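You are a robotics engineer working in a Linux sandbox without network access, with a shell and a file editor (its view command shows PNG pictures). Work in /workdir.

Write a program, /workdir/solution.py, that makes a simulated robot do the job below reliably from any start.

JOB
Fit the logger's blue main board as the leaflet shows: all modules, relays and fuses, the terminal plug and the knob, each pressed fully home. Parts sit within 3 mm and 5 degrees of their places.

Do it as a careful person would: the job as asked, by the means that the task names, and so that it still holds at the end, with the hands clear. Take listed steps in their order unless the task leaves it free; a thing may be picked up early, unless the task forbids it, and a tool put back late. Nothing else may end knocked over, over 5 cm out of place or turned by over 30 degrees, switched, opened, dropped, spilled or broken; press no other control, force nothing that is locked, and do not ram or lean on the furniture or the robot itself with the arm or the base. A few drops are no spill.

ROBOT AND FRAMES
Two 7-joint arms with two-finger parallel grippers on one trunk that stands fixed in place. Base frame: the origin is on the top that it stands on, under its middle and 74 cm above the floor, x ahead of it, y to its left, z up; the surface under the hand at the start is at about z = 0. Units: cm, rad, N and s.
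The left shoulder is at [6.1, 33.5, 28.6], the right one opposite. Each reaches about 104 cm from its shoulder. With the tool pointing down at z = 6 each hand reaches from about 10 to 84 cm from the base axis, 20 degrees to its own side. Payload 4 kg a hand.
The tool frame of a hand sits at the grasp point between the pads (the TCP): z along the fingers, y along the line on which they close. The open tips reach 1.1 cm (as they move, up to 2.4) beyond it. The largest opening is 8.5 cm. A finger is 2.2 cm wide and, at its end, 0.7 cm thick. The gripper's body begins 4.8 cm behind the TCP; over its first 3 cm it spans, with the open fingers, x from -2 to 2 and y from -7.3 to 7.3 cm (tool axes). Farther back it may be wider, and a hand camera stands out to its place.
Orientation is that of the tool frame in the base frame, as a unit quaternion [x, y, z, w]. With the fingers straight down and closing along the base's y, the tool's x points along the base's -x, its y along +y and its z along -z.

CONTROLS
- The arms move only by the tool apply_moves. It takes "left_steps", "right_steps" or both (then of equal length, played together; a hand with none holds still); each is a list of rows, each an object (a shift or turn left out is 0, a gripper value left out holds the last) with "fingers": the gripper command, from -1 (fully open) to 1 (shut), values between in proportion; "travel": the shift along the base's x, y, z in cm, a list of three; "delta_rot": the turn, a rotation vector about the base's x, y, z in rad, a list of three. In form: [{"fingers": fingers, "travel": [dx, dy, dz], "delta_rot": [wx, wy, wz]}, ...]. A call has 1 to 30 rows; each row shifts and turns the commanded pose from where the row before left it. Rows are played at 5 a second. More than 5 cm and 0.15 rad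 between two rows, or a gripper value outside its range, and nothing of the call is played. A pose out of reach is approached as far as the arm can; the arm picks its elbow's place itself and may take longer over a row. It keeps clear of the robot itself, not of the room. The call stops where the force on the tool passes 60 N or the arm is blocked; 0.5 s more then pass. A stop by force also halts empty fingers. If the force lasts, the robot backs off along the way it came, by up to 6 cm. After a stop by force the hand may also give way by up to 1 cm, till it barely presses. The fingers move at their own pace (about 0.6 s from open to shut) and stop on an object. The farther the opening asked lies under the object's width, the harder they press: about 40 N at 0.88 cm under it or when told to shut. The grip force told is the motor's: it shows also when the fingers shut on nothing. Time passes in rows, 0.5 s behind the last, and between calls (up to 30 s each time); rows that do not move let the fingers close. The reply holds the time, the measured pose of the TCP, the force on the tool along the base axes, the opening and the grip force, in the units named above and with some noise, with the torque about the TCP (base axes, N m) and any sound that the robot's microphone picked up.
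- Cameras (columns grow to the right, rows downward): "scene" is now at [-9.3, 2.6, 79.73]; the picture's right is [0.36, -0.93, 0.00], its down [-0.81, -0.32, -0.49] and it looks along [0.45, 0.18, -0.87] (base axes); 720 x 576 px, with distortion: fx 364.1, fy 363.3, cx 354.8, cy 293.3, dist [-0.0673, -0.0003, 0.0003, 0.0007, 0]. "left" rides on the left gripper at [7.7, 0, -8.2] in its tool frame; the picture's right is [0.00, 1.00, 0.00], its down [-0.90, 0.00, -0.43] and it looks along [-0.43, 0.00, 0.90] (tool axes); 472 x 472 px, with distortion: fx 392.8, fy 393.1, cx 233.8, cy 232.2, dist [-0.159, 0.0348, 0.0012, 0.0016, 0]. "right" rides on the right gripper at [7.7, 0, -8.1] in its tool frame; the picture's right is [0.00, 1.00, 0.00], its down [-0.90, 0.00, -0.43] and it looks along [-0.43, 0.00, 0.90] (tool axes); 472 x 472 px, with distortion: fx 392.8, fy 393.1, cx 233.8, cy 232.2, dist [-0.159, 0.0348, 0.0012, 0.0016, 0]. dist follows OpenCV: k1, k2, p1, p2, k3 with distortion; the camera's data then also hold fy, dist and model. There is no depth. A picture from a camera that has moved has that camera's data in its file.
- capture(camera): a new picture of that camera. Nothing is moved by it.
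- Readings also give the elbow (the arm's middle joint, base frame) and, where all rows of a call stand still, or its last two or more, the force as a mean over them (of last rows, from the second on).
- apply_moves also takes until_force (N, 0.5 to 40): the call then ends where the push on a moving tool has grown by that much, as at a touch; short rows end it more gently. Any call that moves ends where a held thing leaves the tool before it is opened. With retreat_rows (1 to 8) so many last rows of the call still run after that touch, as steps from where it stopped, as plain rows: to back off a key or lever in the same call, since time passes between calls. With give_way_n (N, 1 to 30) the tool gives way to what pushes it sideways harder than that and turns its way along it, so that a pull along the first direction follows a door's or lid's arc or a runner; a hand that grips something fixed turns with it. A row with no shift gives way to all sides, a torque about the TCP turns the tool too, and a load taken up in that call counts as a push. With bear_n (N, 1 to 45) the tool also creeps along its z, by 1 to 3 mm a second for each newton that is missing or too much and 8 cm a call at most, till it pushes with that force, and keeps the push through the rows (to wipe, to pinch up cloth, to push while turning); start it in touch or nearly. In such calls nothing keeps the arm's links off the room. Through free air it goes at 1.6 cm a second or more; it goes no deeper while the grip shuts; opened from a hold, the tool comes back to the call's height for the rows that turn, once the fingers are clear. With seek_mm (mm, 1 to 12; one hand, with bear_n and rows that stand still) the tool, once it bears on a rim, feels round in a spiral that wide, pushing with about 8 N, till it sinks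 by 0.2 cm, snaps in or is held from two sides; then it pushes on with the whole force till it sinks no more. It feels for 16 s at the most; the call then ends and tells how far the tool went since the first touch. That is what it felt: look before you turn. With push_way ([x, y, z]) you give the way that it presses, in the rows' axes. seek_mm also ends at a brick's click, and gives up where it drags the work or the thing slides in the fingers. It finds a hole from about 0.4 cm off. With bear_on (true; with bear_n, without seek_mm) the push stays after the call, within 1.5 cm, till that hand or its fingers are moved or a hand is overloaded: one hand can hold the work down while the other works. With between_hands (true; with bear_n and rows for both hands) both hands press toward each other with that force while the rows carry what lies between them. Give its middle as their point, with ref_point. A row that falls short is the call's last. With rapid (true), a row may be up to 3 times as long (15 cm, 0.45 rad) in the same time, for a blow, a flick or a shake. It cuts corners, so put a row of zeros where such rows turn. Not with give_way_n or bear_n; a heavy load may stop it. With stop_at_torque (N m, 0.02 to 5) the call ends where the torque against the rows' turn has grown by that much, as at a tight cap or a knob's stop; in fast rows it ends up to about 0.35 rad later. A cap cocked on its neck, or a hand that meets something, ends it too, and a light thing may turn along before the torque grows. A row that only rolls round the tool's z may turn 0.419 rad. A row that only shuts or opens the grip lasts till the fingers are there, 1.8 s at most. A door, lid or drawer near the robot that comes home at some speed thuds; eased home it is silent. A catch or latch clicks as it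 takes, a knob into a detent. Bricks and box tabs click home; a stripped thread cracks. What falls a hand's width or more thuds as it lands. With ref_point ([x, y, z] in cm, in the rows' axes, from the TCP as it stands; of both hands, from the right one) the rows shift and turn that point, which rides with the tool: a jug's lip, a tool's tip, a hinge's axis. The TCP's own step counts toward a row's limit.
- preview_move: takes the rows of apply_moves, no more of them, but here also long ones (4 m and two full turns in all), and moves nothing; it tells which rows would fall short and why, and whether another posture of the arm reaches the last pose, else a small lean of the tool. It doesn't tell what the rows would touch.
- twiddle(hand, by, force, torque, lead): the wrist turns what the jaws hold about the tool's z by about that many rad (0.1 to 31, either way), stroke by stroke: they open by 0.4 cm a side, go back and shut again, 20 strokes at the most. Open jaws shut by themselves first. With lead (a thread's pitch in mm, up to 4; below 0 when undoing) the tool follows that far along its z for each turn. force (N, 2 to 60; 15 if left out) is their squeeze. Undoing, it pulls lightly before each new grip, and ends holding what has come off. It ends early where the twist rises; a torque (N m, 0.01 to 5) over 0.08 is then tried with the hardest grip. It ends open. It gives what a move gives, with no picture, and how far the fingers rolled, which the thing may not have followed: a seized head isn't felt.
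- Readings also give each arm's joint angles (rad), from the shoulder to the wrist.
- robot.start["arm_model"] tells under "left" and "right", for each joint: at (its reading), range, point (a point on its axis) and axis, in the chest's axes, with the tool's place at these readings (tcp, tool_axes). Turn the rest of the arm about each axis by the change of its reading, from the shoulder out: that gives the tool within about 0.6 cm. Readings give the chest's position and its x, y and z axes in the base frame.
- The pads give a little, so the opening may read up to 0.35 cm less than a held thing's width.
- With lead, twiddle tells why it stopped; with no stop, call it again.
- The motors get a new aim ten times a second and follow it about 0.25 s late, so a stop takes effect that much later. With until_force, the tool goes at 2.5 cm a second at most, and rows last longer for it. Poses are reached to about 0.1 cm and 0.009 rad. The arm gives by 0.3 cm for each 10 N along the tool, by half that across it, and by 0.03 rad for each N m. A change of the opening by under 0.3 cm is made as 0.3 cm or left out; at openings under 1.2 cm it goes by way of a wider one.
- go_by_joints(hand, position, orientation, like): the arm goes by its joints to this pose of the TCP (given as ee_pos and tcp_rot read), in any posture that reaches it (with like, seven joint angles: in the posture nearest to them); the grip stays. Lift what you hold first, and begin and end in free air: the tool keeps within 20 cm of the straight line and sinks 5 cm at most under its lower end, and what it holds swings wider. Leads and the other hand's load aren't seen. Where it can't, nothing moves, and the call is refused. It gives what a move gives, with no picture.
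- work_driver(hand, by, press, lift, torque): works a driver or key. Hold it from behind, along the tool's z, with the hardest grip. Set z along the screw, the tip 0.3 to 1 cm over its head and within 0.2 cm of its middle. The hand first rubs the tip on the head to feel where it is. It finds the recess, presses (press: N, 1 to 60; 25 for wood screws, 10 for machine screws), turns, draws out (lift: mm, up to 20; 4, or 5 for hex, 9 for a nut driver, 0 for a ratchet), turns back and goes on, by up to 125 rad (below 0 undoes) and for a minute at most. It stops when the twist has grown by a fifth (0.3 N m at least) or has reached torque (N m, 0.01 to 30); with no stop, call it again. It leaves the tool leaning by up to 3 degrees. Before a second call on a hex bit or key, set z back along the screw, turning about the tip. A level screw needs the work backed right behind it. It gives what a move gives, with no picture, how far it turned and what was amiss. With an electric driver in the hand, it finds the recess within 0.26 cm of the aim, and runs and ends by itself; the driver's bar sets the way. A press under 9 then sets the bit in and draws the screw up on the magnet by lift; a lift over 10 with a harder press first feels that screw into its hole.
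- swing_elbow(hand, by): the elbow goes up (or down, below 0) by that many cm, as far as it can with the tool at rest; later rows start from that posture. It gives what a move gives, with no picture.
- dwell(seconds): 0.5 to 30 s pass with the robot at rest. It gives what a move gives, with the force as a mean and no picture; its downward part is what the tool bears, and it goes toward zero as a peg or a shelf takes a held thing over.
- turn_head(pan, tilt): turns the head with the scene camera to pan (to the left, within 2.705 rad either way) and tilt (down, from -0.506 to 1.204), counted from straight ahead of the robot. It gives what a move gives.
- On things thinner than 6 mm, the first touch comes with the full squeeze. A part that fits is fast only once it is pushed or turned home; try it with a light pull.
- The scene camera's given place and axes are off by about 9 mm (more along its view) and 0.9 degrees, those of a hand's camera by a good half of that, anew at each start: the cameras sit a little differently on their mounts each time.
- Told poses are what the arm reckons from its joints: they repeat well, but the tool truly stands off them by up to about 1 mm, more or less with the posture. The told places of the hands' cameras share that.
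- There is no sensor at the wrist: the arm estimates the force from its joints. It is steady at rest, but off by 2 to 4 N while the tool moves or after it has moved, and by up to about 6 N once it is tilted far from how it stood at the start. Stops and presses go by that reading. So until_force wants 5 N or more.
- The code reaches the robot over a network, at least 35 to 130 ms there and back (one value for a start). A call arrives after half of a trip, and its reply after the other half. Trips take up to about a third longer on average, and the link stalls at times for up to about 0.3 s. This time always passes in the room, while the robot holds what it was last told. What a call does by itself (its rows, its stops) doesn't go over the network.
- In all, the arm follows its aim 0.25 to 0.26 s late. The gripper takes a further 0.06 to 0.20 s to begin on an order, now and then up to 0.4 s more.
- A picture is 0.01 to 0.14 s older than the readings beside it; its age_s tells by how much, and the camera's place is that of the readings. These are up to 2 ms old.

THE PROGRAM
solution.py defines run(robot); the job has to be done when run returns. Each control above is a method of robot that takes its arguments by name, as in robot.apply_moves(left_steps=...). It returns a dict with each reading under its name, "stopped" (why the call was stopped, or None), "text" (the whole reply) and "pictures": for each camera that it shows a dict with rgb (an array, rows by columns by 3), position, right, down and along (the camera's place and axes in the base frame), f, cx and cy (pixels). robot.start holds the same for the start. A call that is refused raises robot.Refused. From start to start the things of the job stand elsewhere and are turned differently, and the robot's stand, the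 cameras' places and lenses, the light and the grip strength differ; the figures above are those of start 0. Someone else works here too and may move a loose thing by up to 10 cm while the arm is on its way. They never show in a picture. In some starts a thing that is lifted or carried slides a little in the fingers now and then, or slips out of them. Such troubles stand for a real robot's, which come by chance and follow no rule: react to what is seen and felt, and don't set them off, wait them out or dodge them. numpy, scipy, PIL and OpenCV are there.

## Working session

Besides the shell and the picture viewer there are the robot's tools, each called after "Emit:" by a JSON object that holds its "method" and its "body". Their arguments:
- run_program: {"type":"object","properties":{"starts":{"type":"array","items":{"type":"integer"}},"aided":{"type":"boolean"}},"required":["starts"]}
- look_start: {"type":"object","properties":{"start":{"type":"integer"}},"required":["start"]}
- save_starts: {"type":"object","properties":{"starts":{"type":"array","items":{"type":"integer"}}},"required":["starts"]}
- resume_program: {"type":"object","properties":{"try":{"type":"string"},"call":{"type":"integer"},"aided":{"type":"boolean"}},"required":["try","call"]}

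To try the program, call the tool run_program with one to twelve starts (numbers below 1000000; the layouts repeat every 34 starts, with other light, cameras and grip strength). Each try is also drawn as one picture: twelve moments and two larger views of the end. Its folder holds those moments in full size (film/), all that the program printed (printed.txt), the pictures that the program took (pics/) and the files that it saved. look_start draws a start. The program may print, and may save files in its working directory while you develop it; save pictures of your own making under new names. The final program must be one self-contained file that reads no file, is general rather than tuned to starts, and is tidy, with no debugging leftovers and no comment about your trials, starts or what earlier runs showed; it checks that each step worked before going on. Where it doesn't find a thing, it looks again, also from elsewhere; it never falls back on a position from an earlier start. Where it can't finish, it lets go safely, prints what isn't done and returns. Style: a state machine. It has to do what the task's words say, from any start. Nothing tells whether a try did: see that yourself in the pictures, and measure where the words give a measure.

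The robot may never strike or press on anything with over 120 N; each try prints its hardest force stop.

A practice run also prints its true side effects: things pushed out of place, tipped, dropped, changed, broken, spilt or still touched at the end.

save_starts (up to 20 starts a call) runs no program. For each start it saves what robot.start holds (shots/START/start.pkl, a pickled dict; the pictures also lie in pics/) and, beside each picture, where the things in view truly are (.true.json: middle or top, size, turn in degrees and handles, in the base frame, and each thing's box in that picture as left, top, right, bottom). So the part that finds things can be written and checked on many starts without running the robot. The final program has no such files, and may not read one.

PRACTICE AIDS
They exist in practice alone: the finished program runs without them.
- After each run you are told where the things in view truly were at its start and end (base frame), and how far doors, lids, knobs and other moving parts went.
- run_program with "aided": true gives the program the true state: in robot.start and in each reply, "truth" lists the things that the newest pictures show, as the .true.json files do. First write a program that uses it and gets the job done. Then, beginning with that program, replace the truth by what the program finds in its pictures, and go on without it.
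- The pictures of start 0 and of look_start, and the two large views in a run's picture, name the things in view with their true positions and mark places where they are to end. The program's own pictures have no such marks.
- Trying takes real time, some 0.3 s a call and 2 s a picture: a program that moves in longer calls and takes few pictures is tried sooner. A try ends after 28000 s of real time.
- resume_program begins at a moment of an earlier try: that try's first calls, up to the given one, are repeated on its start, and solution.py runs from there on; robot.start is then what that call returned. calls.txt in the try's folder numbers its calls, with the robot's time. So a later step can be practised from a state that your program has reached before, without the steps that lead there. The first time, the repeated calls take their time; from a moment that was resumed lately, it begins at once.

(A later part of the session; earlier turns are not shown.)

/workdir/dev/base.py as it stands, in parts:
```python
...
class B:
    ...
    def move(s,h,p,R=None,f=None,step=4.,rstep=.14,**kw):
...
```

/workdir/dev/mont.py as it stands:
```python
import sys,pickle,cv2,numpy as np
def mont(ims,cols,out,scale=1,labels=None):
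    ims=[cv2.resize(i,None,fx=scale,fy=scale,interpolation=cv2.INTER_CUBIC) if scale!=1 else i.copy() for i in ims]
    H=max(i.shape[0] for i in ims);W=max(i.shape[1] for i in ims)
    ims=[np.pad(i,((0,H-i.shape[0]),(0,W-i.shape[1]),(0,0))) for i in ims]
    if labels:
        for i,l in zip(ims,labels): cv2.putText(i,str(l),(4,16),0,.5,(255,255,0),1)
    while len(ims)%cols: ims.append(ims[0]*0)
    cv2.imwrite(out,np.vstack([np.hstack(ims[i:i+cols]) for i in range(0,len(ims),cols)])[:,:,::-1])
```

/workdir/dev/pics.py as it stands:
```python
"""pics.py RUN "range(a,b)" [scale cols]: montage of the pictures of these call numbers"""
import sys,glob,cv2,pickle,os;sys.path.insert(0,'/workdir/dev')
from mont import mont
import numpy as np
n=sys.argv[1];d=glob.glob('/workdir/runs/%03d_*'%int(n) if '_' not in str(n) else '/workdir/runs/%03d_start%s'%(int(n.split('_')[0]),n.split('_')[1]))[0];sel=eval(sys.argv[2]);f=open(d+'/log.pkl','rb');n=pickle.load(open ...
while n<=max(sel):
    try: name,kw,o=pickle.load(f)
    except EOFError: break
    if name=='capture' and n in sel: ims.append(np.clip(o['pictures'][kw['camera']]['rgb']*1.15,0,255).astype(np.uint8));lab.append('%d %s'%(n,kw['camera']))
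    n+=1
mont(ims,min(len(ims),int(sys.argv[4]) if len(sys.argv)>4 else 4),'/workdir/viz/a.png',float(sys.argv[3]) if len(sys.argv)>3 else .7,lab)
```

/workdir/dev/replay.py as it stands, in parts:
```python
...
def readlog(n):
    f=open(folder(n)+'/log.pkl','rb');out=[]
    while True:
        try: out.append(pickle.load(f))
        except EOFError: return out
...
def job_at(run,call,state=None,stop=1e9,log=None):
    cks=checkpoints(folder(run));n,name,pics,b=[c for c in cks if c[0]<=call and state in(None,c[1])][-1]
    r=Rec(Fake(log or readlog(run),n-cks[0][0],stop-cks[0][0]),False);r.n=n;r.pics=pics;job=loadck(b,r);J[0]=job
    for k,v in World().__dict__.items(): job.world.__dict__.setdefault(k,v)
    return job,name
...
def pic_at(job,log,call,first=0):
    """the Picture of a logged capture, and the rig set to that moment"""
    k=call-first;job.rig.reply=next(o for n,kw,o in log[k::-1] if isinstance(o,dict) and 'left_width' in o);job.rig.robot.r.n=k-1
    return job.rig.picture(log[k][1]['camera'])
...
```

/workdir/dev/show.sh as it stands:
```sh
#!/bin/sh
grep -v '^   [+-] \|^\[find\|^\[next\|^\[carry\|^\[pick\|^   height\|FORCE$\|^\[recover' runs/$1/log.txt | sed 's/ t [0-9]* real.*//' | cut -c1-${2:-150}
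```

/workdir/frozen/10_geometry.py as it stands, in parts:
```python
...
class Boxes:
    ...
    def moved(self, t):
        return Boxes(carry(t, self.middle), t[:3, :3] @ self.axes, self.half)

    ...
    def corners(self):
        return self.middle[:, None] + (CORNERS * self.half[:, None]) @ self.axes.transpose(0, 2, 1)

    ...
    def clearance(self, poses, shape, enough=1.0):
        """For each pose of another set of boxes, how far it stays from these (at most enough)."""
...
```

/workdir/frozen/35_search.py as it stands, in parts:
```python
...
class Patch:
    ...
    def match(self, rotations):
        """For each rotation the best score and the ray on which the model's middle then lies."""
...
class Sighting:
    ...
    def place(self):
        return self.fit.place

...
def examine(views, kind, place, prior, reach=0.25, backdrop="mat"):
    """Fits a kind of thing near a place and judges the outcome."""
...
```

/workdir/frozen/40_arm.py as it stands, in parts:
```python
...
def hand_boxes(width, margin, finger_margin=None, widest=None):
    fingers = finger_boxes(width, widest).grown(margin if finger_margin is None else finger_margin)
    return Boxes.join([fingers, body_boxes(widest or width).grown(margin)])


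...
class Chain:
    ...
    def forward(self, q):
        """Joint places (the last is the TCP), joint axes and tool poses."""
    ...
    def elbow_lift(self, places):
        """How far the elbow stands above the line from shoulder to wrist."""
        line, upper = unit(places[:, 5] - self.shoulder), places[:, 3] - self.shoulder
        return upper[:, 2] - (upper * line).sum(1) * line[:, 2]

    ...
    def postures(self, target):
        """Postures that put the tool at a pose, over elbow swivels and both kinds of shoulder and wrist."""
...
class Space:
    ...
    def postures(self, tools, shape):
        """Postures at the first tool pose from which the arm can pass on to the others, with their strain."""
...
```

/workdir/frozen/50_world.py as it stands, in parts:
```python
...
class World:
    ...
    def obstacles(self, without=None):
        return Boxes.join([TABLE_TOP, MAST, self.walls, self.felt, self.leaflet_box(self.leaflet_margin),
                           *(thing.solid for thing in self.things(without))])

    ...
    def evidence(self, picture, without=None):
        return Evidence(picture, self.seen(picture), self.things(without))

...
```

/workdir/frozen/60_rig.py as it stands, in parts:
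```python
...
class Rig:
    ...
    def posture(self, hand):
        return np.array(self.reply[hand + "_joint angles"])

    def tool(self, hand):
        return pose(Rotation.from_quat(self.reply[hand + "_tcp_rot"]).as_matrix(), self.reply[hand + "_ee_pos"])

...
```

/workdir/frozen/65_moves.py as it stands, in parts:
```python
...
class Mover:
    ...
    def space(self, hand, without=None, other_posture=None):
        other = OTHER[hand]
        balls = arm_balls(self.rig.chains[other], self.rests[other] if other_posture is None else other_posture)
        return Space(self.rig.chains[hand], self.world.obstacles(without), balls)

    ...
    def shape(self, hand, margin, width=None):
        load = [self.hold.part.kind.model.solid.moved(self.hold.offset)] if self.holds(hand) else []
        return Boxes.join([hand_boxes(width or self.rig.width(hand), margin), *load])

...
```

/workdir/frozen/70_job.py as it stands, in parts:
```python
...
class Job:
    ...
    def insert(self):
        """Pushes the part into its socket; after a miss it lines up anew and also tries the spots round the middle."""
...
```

```bash
cd /workdir && cat > dev/around.sh <<'X'
#!/bin/sh
# around.sh RUN "pattern" before after
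sh dev/show.sh $1 ${5:-135} | grep -v '^\[overlook\|^   leaflet' | grep -B${3:-6} -A${4:-0} "SETBACK in $2"
X
sh dev/around.sh 021_start12 "\(line_up\|carry\|insert\)" 7; echo ======; sh dev/around.sh 021_start1 "\(verify\|insert\|set_down\)" 12 | cut -c1-120
```

```text
   plan left w2.36 0>0 board (18.89 2.28 2.01 y59.2 t0.0) cost 1.4
[approach] step 0 #87 pic 87
   confirm True (39.87 32.06 -0.14 y173.7 t0.0)  TRUE d[ 0.07 -0.04 -0.11] y174 t0 pic 91
     #95 shut w 2.41 F [1.3, -1.1, 2.7]
   gripped [-0.01  0.09 -0.   -0.03  0.07 -0.35] sup 0.70 n 208 marks 257 pic 96 TRUE d[ 0.05 -0.02 -0.11] y174/174 t0/0
[line_up] step 0 #99 pic 96
   held [-0.04 -0.05 -0.02 -0.05  0.15  0.16] sup 0.33 n 83 pic 100 TRUE d[-0.02  0.01 -0.08] y59/59 t0/0
  !! SETBACK in line_up step 0 #100: the part is not in the fingers as it should be
--
   settle table (35.35 26.24 0.17 y-48.4 t88.4)  TRUE d[ 0.04 -0.19 -0.01] y-49 t88
[plan] step 7 #529 pic 529
   plan right w1.80 43h>45l board (27.62 -1.06 2.11 y-120.8 t0.0) cost 7.4
[approach] step 7 #530 pic 530
   confirm True (35.46 26.33 0.21 y-48.9 t88.4)  TRUE d[ 0.14 -0.09  0.04] y-49 t88 pic 538
     #542 shut w 1.85 F [-0.2, -2.6, 1.3]
   gripped [ 0.03  0.14  0.03 -0.22 -0.    0.25] sup 0.73 n 76 marks 104 pic 543 TRUE d[ 0.17 -0.08 -0.16] y-49/-49 t89/88
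  !! SETBACK in carry step 7 #545: go_by_joints was refused: it found no way there; nothing moved
--
   sight_board [-0.04  0.03  0.05 -0.23  0.07 -0.1 ] sup 0.65 n 544
     #580 rel [ 0.01  0.04  0.94 -0.01 -0.06  0.04] F [1.6, 1.7, 0.1] w 1.89 7N
[insert] step 7 #580 pic 579
     #581 rel [-0.06 -0.02 -0.2  -0.89  0.    0.18] F [0.1, -1.3, 16.2] w 1.89 20N
   held [-0.   0.  -0.  -0.1 -0.   0.1] sup 0.93 n 28 pic 582 TRUE d[-0.52  0.28 -0.16] y-123/-121 t3/1
     #583 rel [-0.06  0.09 -0.51 -0.82  0.15  0.22] F [-1.7, -4.1, 20.0] w 1.85 28N
   held [ 0.01 -0.    0.01  0.01  0.   -0.01] sup 0.63 n 19 pic 584 TRUE d[-0.42  0.33 -0.29] y-123/-121 t4/1
  !! SETBACK in insert step 7 #584: the part has passed by its socket
--
   held [ 0.01  0.04  0.01  0.01 -0.   -0.01] sup 0.95 n 87 pic 742 TRUE d[ 0.15  0.06 -0.09] y-31/59 t0/0
   sight_board [-0.03 -0.06 -0.    0.02 -0.2   0.24] sup 0.55 n 339
     #743 rel [ 0.05 -0.03  1.61  0.23  0.01 -0.11] F [1.1, 1.0, -0.3] w 2.04 7N
[insert] step 9 #743 pic 742
     #744 rel [ 0.04 -0.11  0.97  0.23  0.12 -0.11] F [0.8, -0.5, -0.3] w 2.04 20N
[line_up] step 9 #744 pic 742
   held [-0.    0.04 -0.   -0.01  0.01 -0.01] sup 0.16 n 14 pic 746 TRUE d[ 0.08  0.05 -0.33] y-26/59 t18/0
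  !! SETBACK in line_up step 9 #746: the part is not in the fingers as it should be
======
     #423 rel [-0.22  0.05  0.91  0.15 -0.03 -0.17] F [1.0, -0.4, 1.1] w 2.81 
     #424 rel [ 0.1   0.14  1.01  0.14 -0.09 -0.02] F [1.6, -0.3, 1.0] w 2.81 
     #425 rel [ 0.08  0.24  0.68 -0.47 -0.05 -0.27] F [-0.6, -0.4, 3.3] w 2.81 20N
     #426 rel [ 0.07  0.2   0.97  0.04 -0.07 -0.27] F [0.9, 0.0, 1.6] w 2.81 
     #427 rel [-0.13 -0.22  0.96  0.04 -0.07 -0.27] F [0.0, -0.8, 2.3] w 2.81 
     #428 rel [-0.08 -0.17  0.39 -0.32 -0.07  0.34] F [1.6, -0.2, 3.0] w 2.81 20N
   held [ 0.02 -0.    0.01 -0.02 -0.08  0.01] sup 0.67 n 78 pic 429 TRUE d[ 0.61 -0.01 -0.36] y93/93 t12/0
     #430 rel [-0.03 -0.23  0.32 -0.6  -0.11 -0.15] F [2.1, -2.3, 4.1] w 2.81 28N
   held [-0.02 -0.01 -0.02  0.2   0.04 -0.25] sup 0.86 n 101 pic 431 TRUE d[ 0.61 -0.06 -0.33] y93/93 t12/1
[verify] step 5 #433 pic 431
   sight_board [-0.01  0.03 -0.04 -0.21 -0.11  0.33] sup 0.65 n 674
   sight_board [ 0.01  0.01 -0.02 -0.27 -0.42  0.06] sup 0.57 n 621
  !! SETBACK in verify step 5 #441: the part is not home
--
     #621 rel [-0.16 -0.08  0.94  0.22 -0.19  0.06] F [-1.5, 0.3, -0.1] w 1.89 
     #622 rel [ 0.11  0.17  0.96  0.22 -0.19  0.06] F [-1.3, 0.1, 0.5] w 1.89 
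     #623 rel [ 0.17  0.09  0.59 -0.5  -0.17  0.06] F [-1.5, -0.2, 1.6] w 1.89 20N
     #624 rel [ 0.17  0.19  0.86  0.11 -0.08  0.03] F [-0.2, 0.7, -0.4] w 1.89 
     #625 rel [-0.05 -0.27  0.84  0.11 -0.08  0.03] F [-3.8, 1.4, 0.1] w 1.89 
     #626 rel [-0.1  -0.13  0.7  -0.15 -0.37  0.23] F [-1.8, 1.0, 3.3] w 1.89 20N
     #627 rel [-0.06 -0.24  0.85 -0.14 -0.26  0.2 ] F [-1.2, 0.6, 1.7] w 1.89 
     #628 rel [-0.08  0.13  0.89 -0.25 -0.26  0.2 ] F [0.7, 1.0, 0.7] w 1.89 
     #629 rel [-0.1   0.07  0.57 -0.5  -0.09 -0.08] F [-0.2, 2.4, 3.0] w 1.85 20N
     #630 rel [-0.1   0.22  0.89  0.11 -0.11 -0.08] F [-1.2, 0.4, 0.4] w 1.85 
     #631 rel [ 0.15 -0.23  0.84  0.11 -0.11 -0.08] F [-3.7, -0.1, 0.8] w 1.85 
     #632 rel [ 0.11 -0.21  0.75 -0.24  0.29  0.05] F [-3.4, -0.4, 2.6] w 1.85 20N
  !! SETBACK in insert step 6 #632: the part does not go into its socket
[set_down] step 6 #639 pic 634
   held [ -0.09   0.16  -0.08  -0.32 -10.63   0.39] sup 0.95 n 52 pic 640 TRUE d[ 0.07  0.01 -0.31] y-46/-45 t74/78
     #641 rel [ 0.07  1.86 -0.04  0.15 -0.13 -0.11] F [-4.1, -0.6, 2.4] w 1.85 8N
     #642 rel [ 0.01  1.04 -0.01 -0.73 -0.01  0.04] F [-4.7, -0.3, 2.8] w 1.85 8N
  !! SETBACK in set_down step 6 #642: something is under the part
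```

```bash
cd /workdir && f(){ sh dev/show.sh $1 128 | grep -v '^\[\|leaflet\|sight_board' | awk -v a=$2 -v b=$3 '{n=0; if (match($0,/(#|pic )[0-9]+/)) {s=substr($0,RSTART,RLENGTH); gsub(/[^0-9]/,"",s); cur=s+0}; if (cur>=a && cur<=b) print}' | sed 's/  */ /g'; }; f 021_start12 562 580; echo; f 021_start1 396 423; echo; f 021_start1 596 620; cat > dev/span.sh <<'X'
#!/bin/sh
# span.sh RUN FROM TO: the log between two call numbers
sh dev/show.sh $1 ${4:-135} | grep -v '^\[\|leaflet' | awk -v a=$2 -v b=$3 '{if (match($0,/(#|pic )[0-9]+/)) {s=substr($0,RSTART,RLENGTH); gsub(/[^0-9]/,"",s); cur=s+0}; if (cur>=a && cur<=b) print}' | sed 's/  */ /g'
X
```

```text
 confirm True (28.69 29.79 0.21 y-44.9 t88.4) TRUE d[0.22 0.02 0.04] y-45 t88 pic 567
 #571 shut w 1.89 F [1.5, -0.5, -0.3]
 gripped [-0.02 0.11 -0.02 0.16 -0. -0.16] sup 0.58 n 62 marks 98 pic 572 TRUE d[ 0.19 0.01 -0.16] y-44/-45 t88/88
 held [-0.22 -0.12 0.39 0.1 1.13 -0.09] sup 0.91 n 87 pic 577 TRUE d[-0.51 0.35 -0.18] y-124/-121 t1/1
 #578 rel [-0.07 0.03 1.37 0.03 -0.02 0.12] F [0.8, 2.3, 0.3] w 1.89 10N
 held [-0.02 0.01 -0.02 0.04 0. -0.04] sup 0.78 n 75 pic 579 TRUE d[-0.53 0.3 -0.21] y-124/-121 t1/1
 #580 rel [ 0.01 0.04 0.94 -0.01 -0.06 0.04] F [1.6, 1.7, 0.1] w 1.89 7N

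 confirm True (21.32 22.15 0.92 y-10.8 t90.0) TRUE d[ 0.15 0.14 -0.18] y-11 t90 pic 396
 #400 shut w 2.81 F [1.6, 1.8, 1.9]
 gripped [-0.08 -0.06 -0.03 -0.25 0.03 -0.11] sup 0.77 n 94 marks 118 pic 401 TRUE d[ 0.12 0.18 -0.11] y-11/-11 t90/90
 held [ 0.32 0.12 0.41 0.04 12.67 0.13] sup 0.95 n 111 pic 406 TRUE d[ 0.66 -0.03 -0.12] y93/93 t0/13
 #407 rel [-0.06 -0.05 1.58 0.13 -0.17 -0.09] F [1.6, 0.0, 1.6] w 2.81 10N
 held [-0.01 0.01 -0. 0.15 -0.05 -0.15] sup 0.88 n 103 pic 408 TRUE d[ 0.61 -0.06 -0.26] y93/93 t13/0
 #409 rel [-0.01 0.06 1.03 0.03 -0.12 0.12] F [2.1, -0.3, 3.6] w 2.81 7N
 #410 rel [ 0.04 -0.05 0.65 -0.33 -0.19 -0.1 ] F [0.7, 0.0, 3.2] w 2.81 20N
 #411 rel [-0.04 0.03 1.9 0.28 -0.16 0.01] F [1.7, -1.3, 1.3] w 2.81 
 held [ 0. -0. 0. 0.01 -0.02 -0.02] sup 0.88 n 103 pic 412 TRUE d[ 0.63 0.04 -0.35] y93/93 t13/0
 #413 rel [ 0. 0.02 1.47 0.23 -0.15 -0.01] F [1.5, -0.5, 2.2] w 2.81 10N
 held [ 0.01 0.02 0. 0.03 -0.04 -0. ] sup 0.86 n 101 pic 414 TRUE d[ 0.62 -0.05 -0.26] y93/93 t13/0
 #415 rel [-0.05 -0.07 1.05 -0.22 -0.19 0.02] F [0.7, -1.2, 3.2] w 2.81 7N
 #416 rel [-0.02 -0.09 0.63 -0.57 -0.01 -0.17] F [1.6, -0.8, 4.1] w 2.81 20N
 #417 rel [ 0.01 0.02 0.94 -0.07 -0.06 -0.28] F [1.1, -1.0, 1.3] w 2.81 
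 #418 rel [ 0.2 0.01 0.93 -0.07 -0.06 -0.28] F [2.1, -1.9, 1.7] w 2.81 
 #419 rel [ 0.22 -0.09 0.65 -0.43 -0.1 -0.38] F [1.4, 0.3, 3.6] w 2.81 20N
 #420 rel [ 0.25 0.01 0.94 0.04 -0.16 0.13] F [1.1, 0.8, 0.9] w 2.81 
 #421 rel [-0.17 -0.03 0.93 -0.07 -0.15 0.13] F [1.6, 1.6, 2.1] w 2.81 
 #422 rel [-0.21 -0.1 0.64 -0.32 -0.08 -0.02] F [1.6, -1.0, 3.0] w 2.81 20N
 #423 rel [-0.22 0.05 0.91 0.15 -0.03 -0.17] F [1.0, -0.4, 1.1] w 2.81 

 #596 shut w 1.92 F [-1.0, -1.3, 2.9]
 gripped [ 0.02 -0.1 0.02 0.37 0. -0.45] sup 1.00 n 67 marks 67 pic 597 TRUE d[ 0.08 -0.07 -0.11] y127/127 t88/88
 held [ 0.17 0.05 0.06 -0.08 0.92 0.13] sup 0.93 n 62 pic 602 TRUE d[ 0.01 -0.07 -0.07] y94/93 t1/1
 #603 rel [ 0.01 -0.04 1.43 -0.14 0.15 -0.05] F [-1.0, 0.5, 2.9] w 1.92 10N
 held [-0.02 -0.01 -0.01 -0.03 -0. 0.03] sup 0.87 n 58 pic 604 TRUE d[-0.04 -0.01 -0.05] y95/93 t2/1
 #605 rel [-0.03 -0.06 0.95 -0.1 0.24 -0.24] F [-1.1, 2.2, 1.9] w 1.92 7N
 #606 rel [-0.05 0.15 -0.04 -0.35 0.17 -0.1 ] F [-4.0, 0.8, 3.4] w 1.85 20N
 held [-0.48 0.01 -0.4 -0.1 -8.65 0.16] sup 0.94 n 58 pic 607 TRUE d[ 0.3 -0.06 -0.13] y94/93 t12/10
 #608 rel [ 0.04 -0.3 1.76 -8.39 0.01 -0.23] F [0.3, 2.0, -0.5] w 1.85 
 held [ 0.01 -0.02 0.01 -0.03 0. 0.04] sup 0.85 n 51 pic 609 TRUE d[ 0.3 -0.09 -0.25] y94/93 t11/9
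 #610 rel [ 0.03 -0.07 1.37 0.03 0.17 0.13] F [-2.3, 2.5, 1.2] w 1.85 10N
 held [-0.01 0.02 -0.01 -0.04 -0.01 0.04] sup 0.97 n 59 pic 611 TRUE d[ 0.32 -0.08 -0.16] y95/93 t3/1
 #612 rel [ 0.05 -0.07 0.84 0.03 0.02 0.08] F [-2.4, 0.6, 1.0] w 1.85 7N
 #613 rel [ 0.02 -0.12 0.43 -0.54 0.3 0.26] F [-0.1, 1.4, 2.4] w 1.85 20N
 #614 rel [ 0.04 0.04 0.84 0.02 -0.16 -0.24] F [-1.2, 0.9, -1.9] w 1.85 
 #615 rel [ 0.24 0.01 0.87 0.02 -0.14 -0.12] F [-2.5, -0.1, 0.4] w 1.85 
 #616 rel [ 0.17 -0.01 0.4 -0.45 -0.24 -0.1 ] F [-2.7, 0.4, 1.6] w 1.89 20N
 held [-0. 0.02 -0.13 -0.18 8.76 0.19] sup 0.77 n 43 pic 617 TRUE d[ 0.31 -0.05 -0.2 ] y94/93 t6/8
 #618 rel [ 0.3 0.19 0.83 8.9 -0.36 -0.09] F [-1.2, 1.1, -1.0] w 1.89 
 #619 rel [-0.17 -0.03 0.8 -0.14 -0.29 0.09] F [-1.8, 2.7, 1.9] w 1.89 
 #620 rel [-0.22 0.07 0.57 -0.25 -0.29 0.09] F [-3.9, 2.1, 1.8] w 1.89 20N
```

```bash
cd /workdir && export OMP_NUM_THREADS=1 OPENBLAS_NUM_THREADS=1 && sh dev/around.sh 021_start1 "\(approach\|carry\)" 3 | grep -v "^\[" | sed 's/  */ /g' | cut -c1-125; grep -n "#64[0-3] " runs/021_start1/log.txt | cut -c1-220; python3 dev/pics.py 21_1 "[640]+[int(l.split()[-1]) for l in open('/workdir/runs/021_start1/log.txt') if 'confirm False' in l]" 0.62 5
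```

```text
 #302 shut w 2.81 F [1.2, 3.2, 1.4]
 gripped [-0.05 -0.02 -0.05 0.1 0.05 -0.19] sup 0.60 n 91 marks 150 pic 303 TRUE d[-0.12 0.17 -0.11] y56/56 t90/90
 #308 go_by_joints STOP stopped (right hand): the held thing left the tool; the commanded pose is now the measured one
 !! SETBACK in carry step 4 #308: it has slipped out of the fingers
--
 confirm True (21.79 -12.37 0.94 y66.6 t90.0) TRUE d[ 0.07 -0.04 -0.16] y67 t90 pic 325
 #329 shut w 2.81 F [0.5, 2.9, 1.1]
 gripped [-0.05 0. 0. 0.06 0.27 0.19] sup 0.62 n 98 marks 160 pic 330 TRUE d[ 0.02 0.06 -0.14] y67/66 t90/90
 !! SETBACK in carry step 4 #331: no route for the arm
--
 plan left w2.78 1>0 board (25.70 10.59 2.00 y93.0 t0.0) cost 1.3
 confirm False (25.03 10.59 1.94 y92.2 t0.6) TRUE d[ 0.14 0.07 -0.13] y93 t0 pic 464
 !! SETBACK in approach step 5 #464: it doesn't show where it was measured
--
 plan right w2.78 1>0 board (25.70 10.59 2.00 y93.0 t0.0) cost 1.3
 confirm False (25.03 10.59 1.93 y92.2 t0.6) TRUE d[ 0.14 0.07 -0.13] y93 t0 pic 481
 !! SETBACK in approach step 5 #481: it doesn't show where it was measured
--
 #569 shut w 1.85 F [-3.5, 0.4, 0.3]
 gripped [-0.05 0.12 -0.01 -0.19 -0. 0.1 ] sup 0.68 n 75 marks 102 pic 570 TRUE d[ 0.06 -0.1 -0.09] y105/105 t88/88
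 #572 go_by_joints STOP stopped (left hand): the held thing left the tool; the commanded pose is now the measured one
 !! SETBACK in carry step 6 #572: it has slipped out of the fingers
--
 plan left w2.39 5l>5l table (28.00 -27.86 0.74 y0.0 t90.0) cost 3.8
 confirm False (17.70 -24.43 0.73 y-82.0 t90.0) TRUE d[ 0.07 0.01 -0.07] y-82 t90 pic 791
 !! SETBACK in approach step 8 #791: it doesn't show where it was measured
--
 plan left w2.39 10l>10l table (28.00 -27.86 0.74 y0.0 t90.0) cost 3.7
 confirm False (17.86 -24.45 0.74 y-82.4 t90.0) TRUE d[ 0.23 -0. -0.07] y-82 t90 pic 816
 !! SETBACK in approach step 8 #816: it doesn't show where it was measured
456:     #641 rel [ 0.07  1.86 -0.04  0.15 -0.13 -0.11] F [-4.1, -0.6, 2.4] w 1.85 8N
457:     #642 apply_moves STOP stopped in row 6 (left hand): FORCE
458:     #642 rel [ 0.01  1.04 -0.01 -0.73 -0.01  0.04] F [-4.7, -0.3, 2.8] w 1.85 8N
460:[recover] step 6 #642 pic 640 t 1202 real 610 (robot 466)
```

View /workdir/viz/a.png

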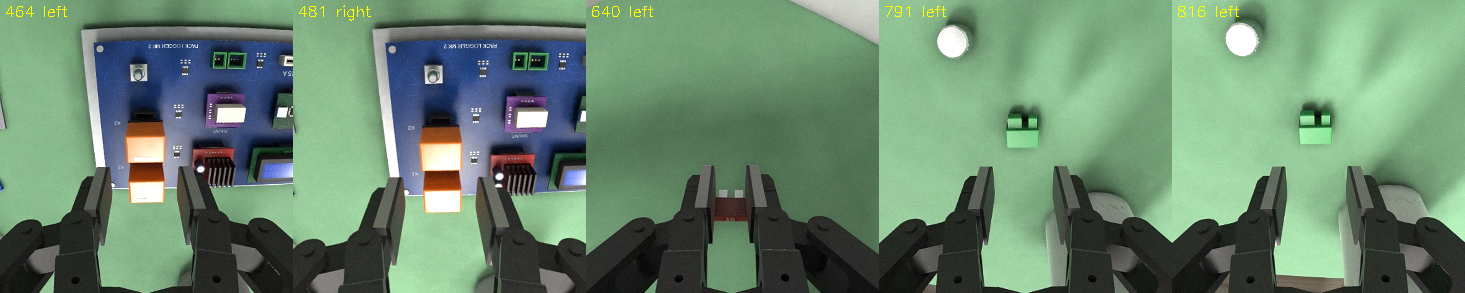

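```bash
cd /workdir && export OMP_NUM_THREADS=1 OPENBLAS_NUM_THREADS=1 && cat > dev/t_a.py <<'X'
import sys;sys.path.insert(0,'/workdir/dev')
from replay import *
log=readlog('21_1')
for call in (464,481,791,816):
    job,_=job_at('21_1',call-1,'approach',log=log);part=job.part;old=part.place.copy();w=job.world
    p=pic_at(job,log,call);view=w.evidence(p,part);s=examine([view],part.kind,old,STILL_THERE);print(call,sg(s))
job,_=job_at('21_1',640,'set_down',log=log)
for k in (641,642):
    job.rig.reply=log[k][2];T=job.rig.tool('left');B=hand_boxes(1.85,0).moved(T);print(k,tl(T),T[:3,3],B.corners()[:,:,2].min(1),job.world.obstacles()[1:].clearance(T[None],hand_boxes(1.85,0),5),log[k][2]['left_moment'],job.rig.posture('left'),log[k][1]['left_steps'][0],len(log[k][1]['left_steps']))
print(log[642][2]['text'][:260])
for run,call in (('21_1',331),('21_12',545)):
    log=readlog(run);job,_=job_at(run,call,'carry',log=log);m=job.mover;h=job.move.hand;a,b=job.rig.posture(h),job.move.postures[1]
    sp=m.space(h,other_posture=job.rig.posture(OTHER[h]));print(run,h,a,b,sp.gap(np.array([a,b]),m.shape(h,.2)),job.rig.chains[h].elbow_lift(job.rig.chains[h].forward([a,b])[0]))
    if call==545: print(log[544][1],log[545][1])
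X
python3 dev/t_a.py
```

```text
464 g13.6 q-0.47 s0.68 n151 sc-0.22
481 g12.3 q-0.51 s0.68 n150 sc-0.26
791 g-0.6 q-0.03 s0.54 n116 sc0.22
816 g-0.1 q-0.01 s0.61 n132 sc0.24
641 68h [39.2  22.26  4.08] [ 2.16  2.16  2.72  2.73  3.23  3.24  3.49  3.99  4.2   1.81 12.26 11.92] [0.3] [-0.09, -0.03, -0.15] [ 1.21  1.12  0.05  2.15 -1.93 -1.09 -0.12] {'travel': [-0.027735279461039042, -0.00789998992519747, -0.4822697281958266], 'delta_rot': [0.016273352098020614, -0.01669447950247392, 0.0010985082619565285]} 8
642 67h [39.14 22.29  3.29] [ 1.33  1.35  1.91  1.93  2.46  2.48  2.73  3.27  3.56  1.16 11.54 11.3 ] [-0.3] [-0.23, -0.04, -0.14] [ 1.21  1.13  0.05  2.15 -1.92 -1.08 -0.13] {'travel': [-0.01435183655174536, -0.004087911366681259, -0.2495542301149197], 'delta_rot': [0.0, 0.0, 0.0]} 6
time: 1201.5
left_ee_pos: [39.14, 22.29, 3.29]
left_tcp_rot: [0.767, 0.324, 0.511, -0.212]
left_contact_force: [-4.7, -0.3, 2.8]
left_moment: [-0.23, -0.04, -0.14]
left_width: 1.85
left_grip_force: 27.8
left_joint angles: [1.206, 1.133, 0.049, 2.152, -1.92, -1
21_1 right [ 0.74  0.55  0.42  2.21 -0.67  0.9  -0.2 ] [ 2.53  1.21  1.01  1.89  0.28  0.68 -2.04] [1. 1.] [29.47 17.52]
21_12 right [ 1.34  0.79  0.06  1.84 -1.19 -0.38  0.69] [ 0.44  0.77  0.    1.8  -0.69  1.18 -0.51] [1. 1.] [28.04 27.64]
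{'right_steps': [{'travel': [0.0, 0.0, 1.3750000000000004], 'delta_rot': [0.0, 0.0, 0.0]}, {'travel': [0.0, 0.0, 1.3750000000000004], 'delta_rot': [0.0, 0.0, 0.0]}, {'travel': [0.0, 0.0, 1.3750000000000004], 'delta_rot': [0.0, 0.0, 0.0]}, {'travel': [0.0, 0.0, 1.3750000000000004], 'delta_rot': [0.0, 0.0, 0.0]}]} {'hand': 'right', 'position': [31.484130230983574, 11.512082614927046, 11.308007456349468], 'like': [0.9736032225835836, 0.5592829294437157, 0.14653167826836289, 1.9171542536408575, -0.8300895530592914, 0.525368653651309, -0.04641698351394125], 'orientation': [0.9767620534297751, 0.05549204375427046, -0.011654168408611621, -0.2066898749777725]}
```

```bash
cd /workdir && ls && ls runs | tail -20 && wc -l src/*
```

```text
bak
dev
frozen
pics
runs
shots
solution.py
src
start0
viz
008_start7
009_start4
010_start4
011_start4
012_start4
013_start4
014_start4
015_start0
015_start1
016_start0
017_start0
017_start1
017_start2
018_start0
019_start3
020_start1
020_start12
020_start2
021_start1
021_start12
    20 src/00_head.py
   165 src/10_geometry.py
    77 src/15_model.py
   191 src/20_things.py
   206 src/30_vision.py
   312 src/35_search.py
   333 src/40_arm.py
    78 src/45_room.py
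   273 src/50_world.py
   230 src/55_plan.py
   118 src/60_rig.py
   137 src/65_moves.py
   482 src/70_job.py
  2622 total
```

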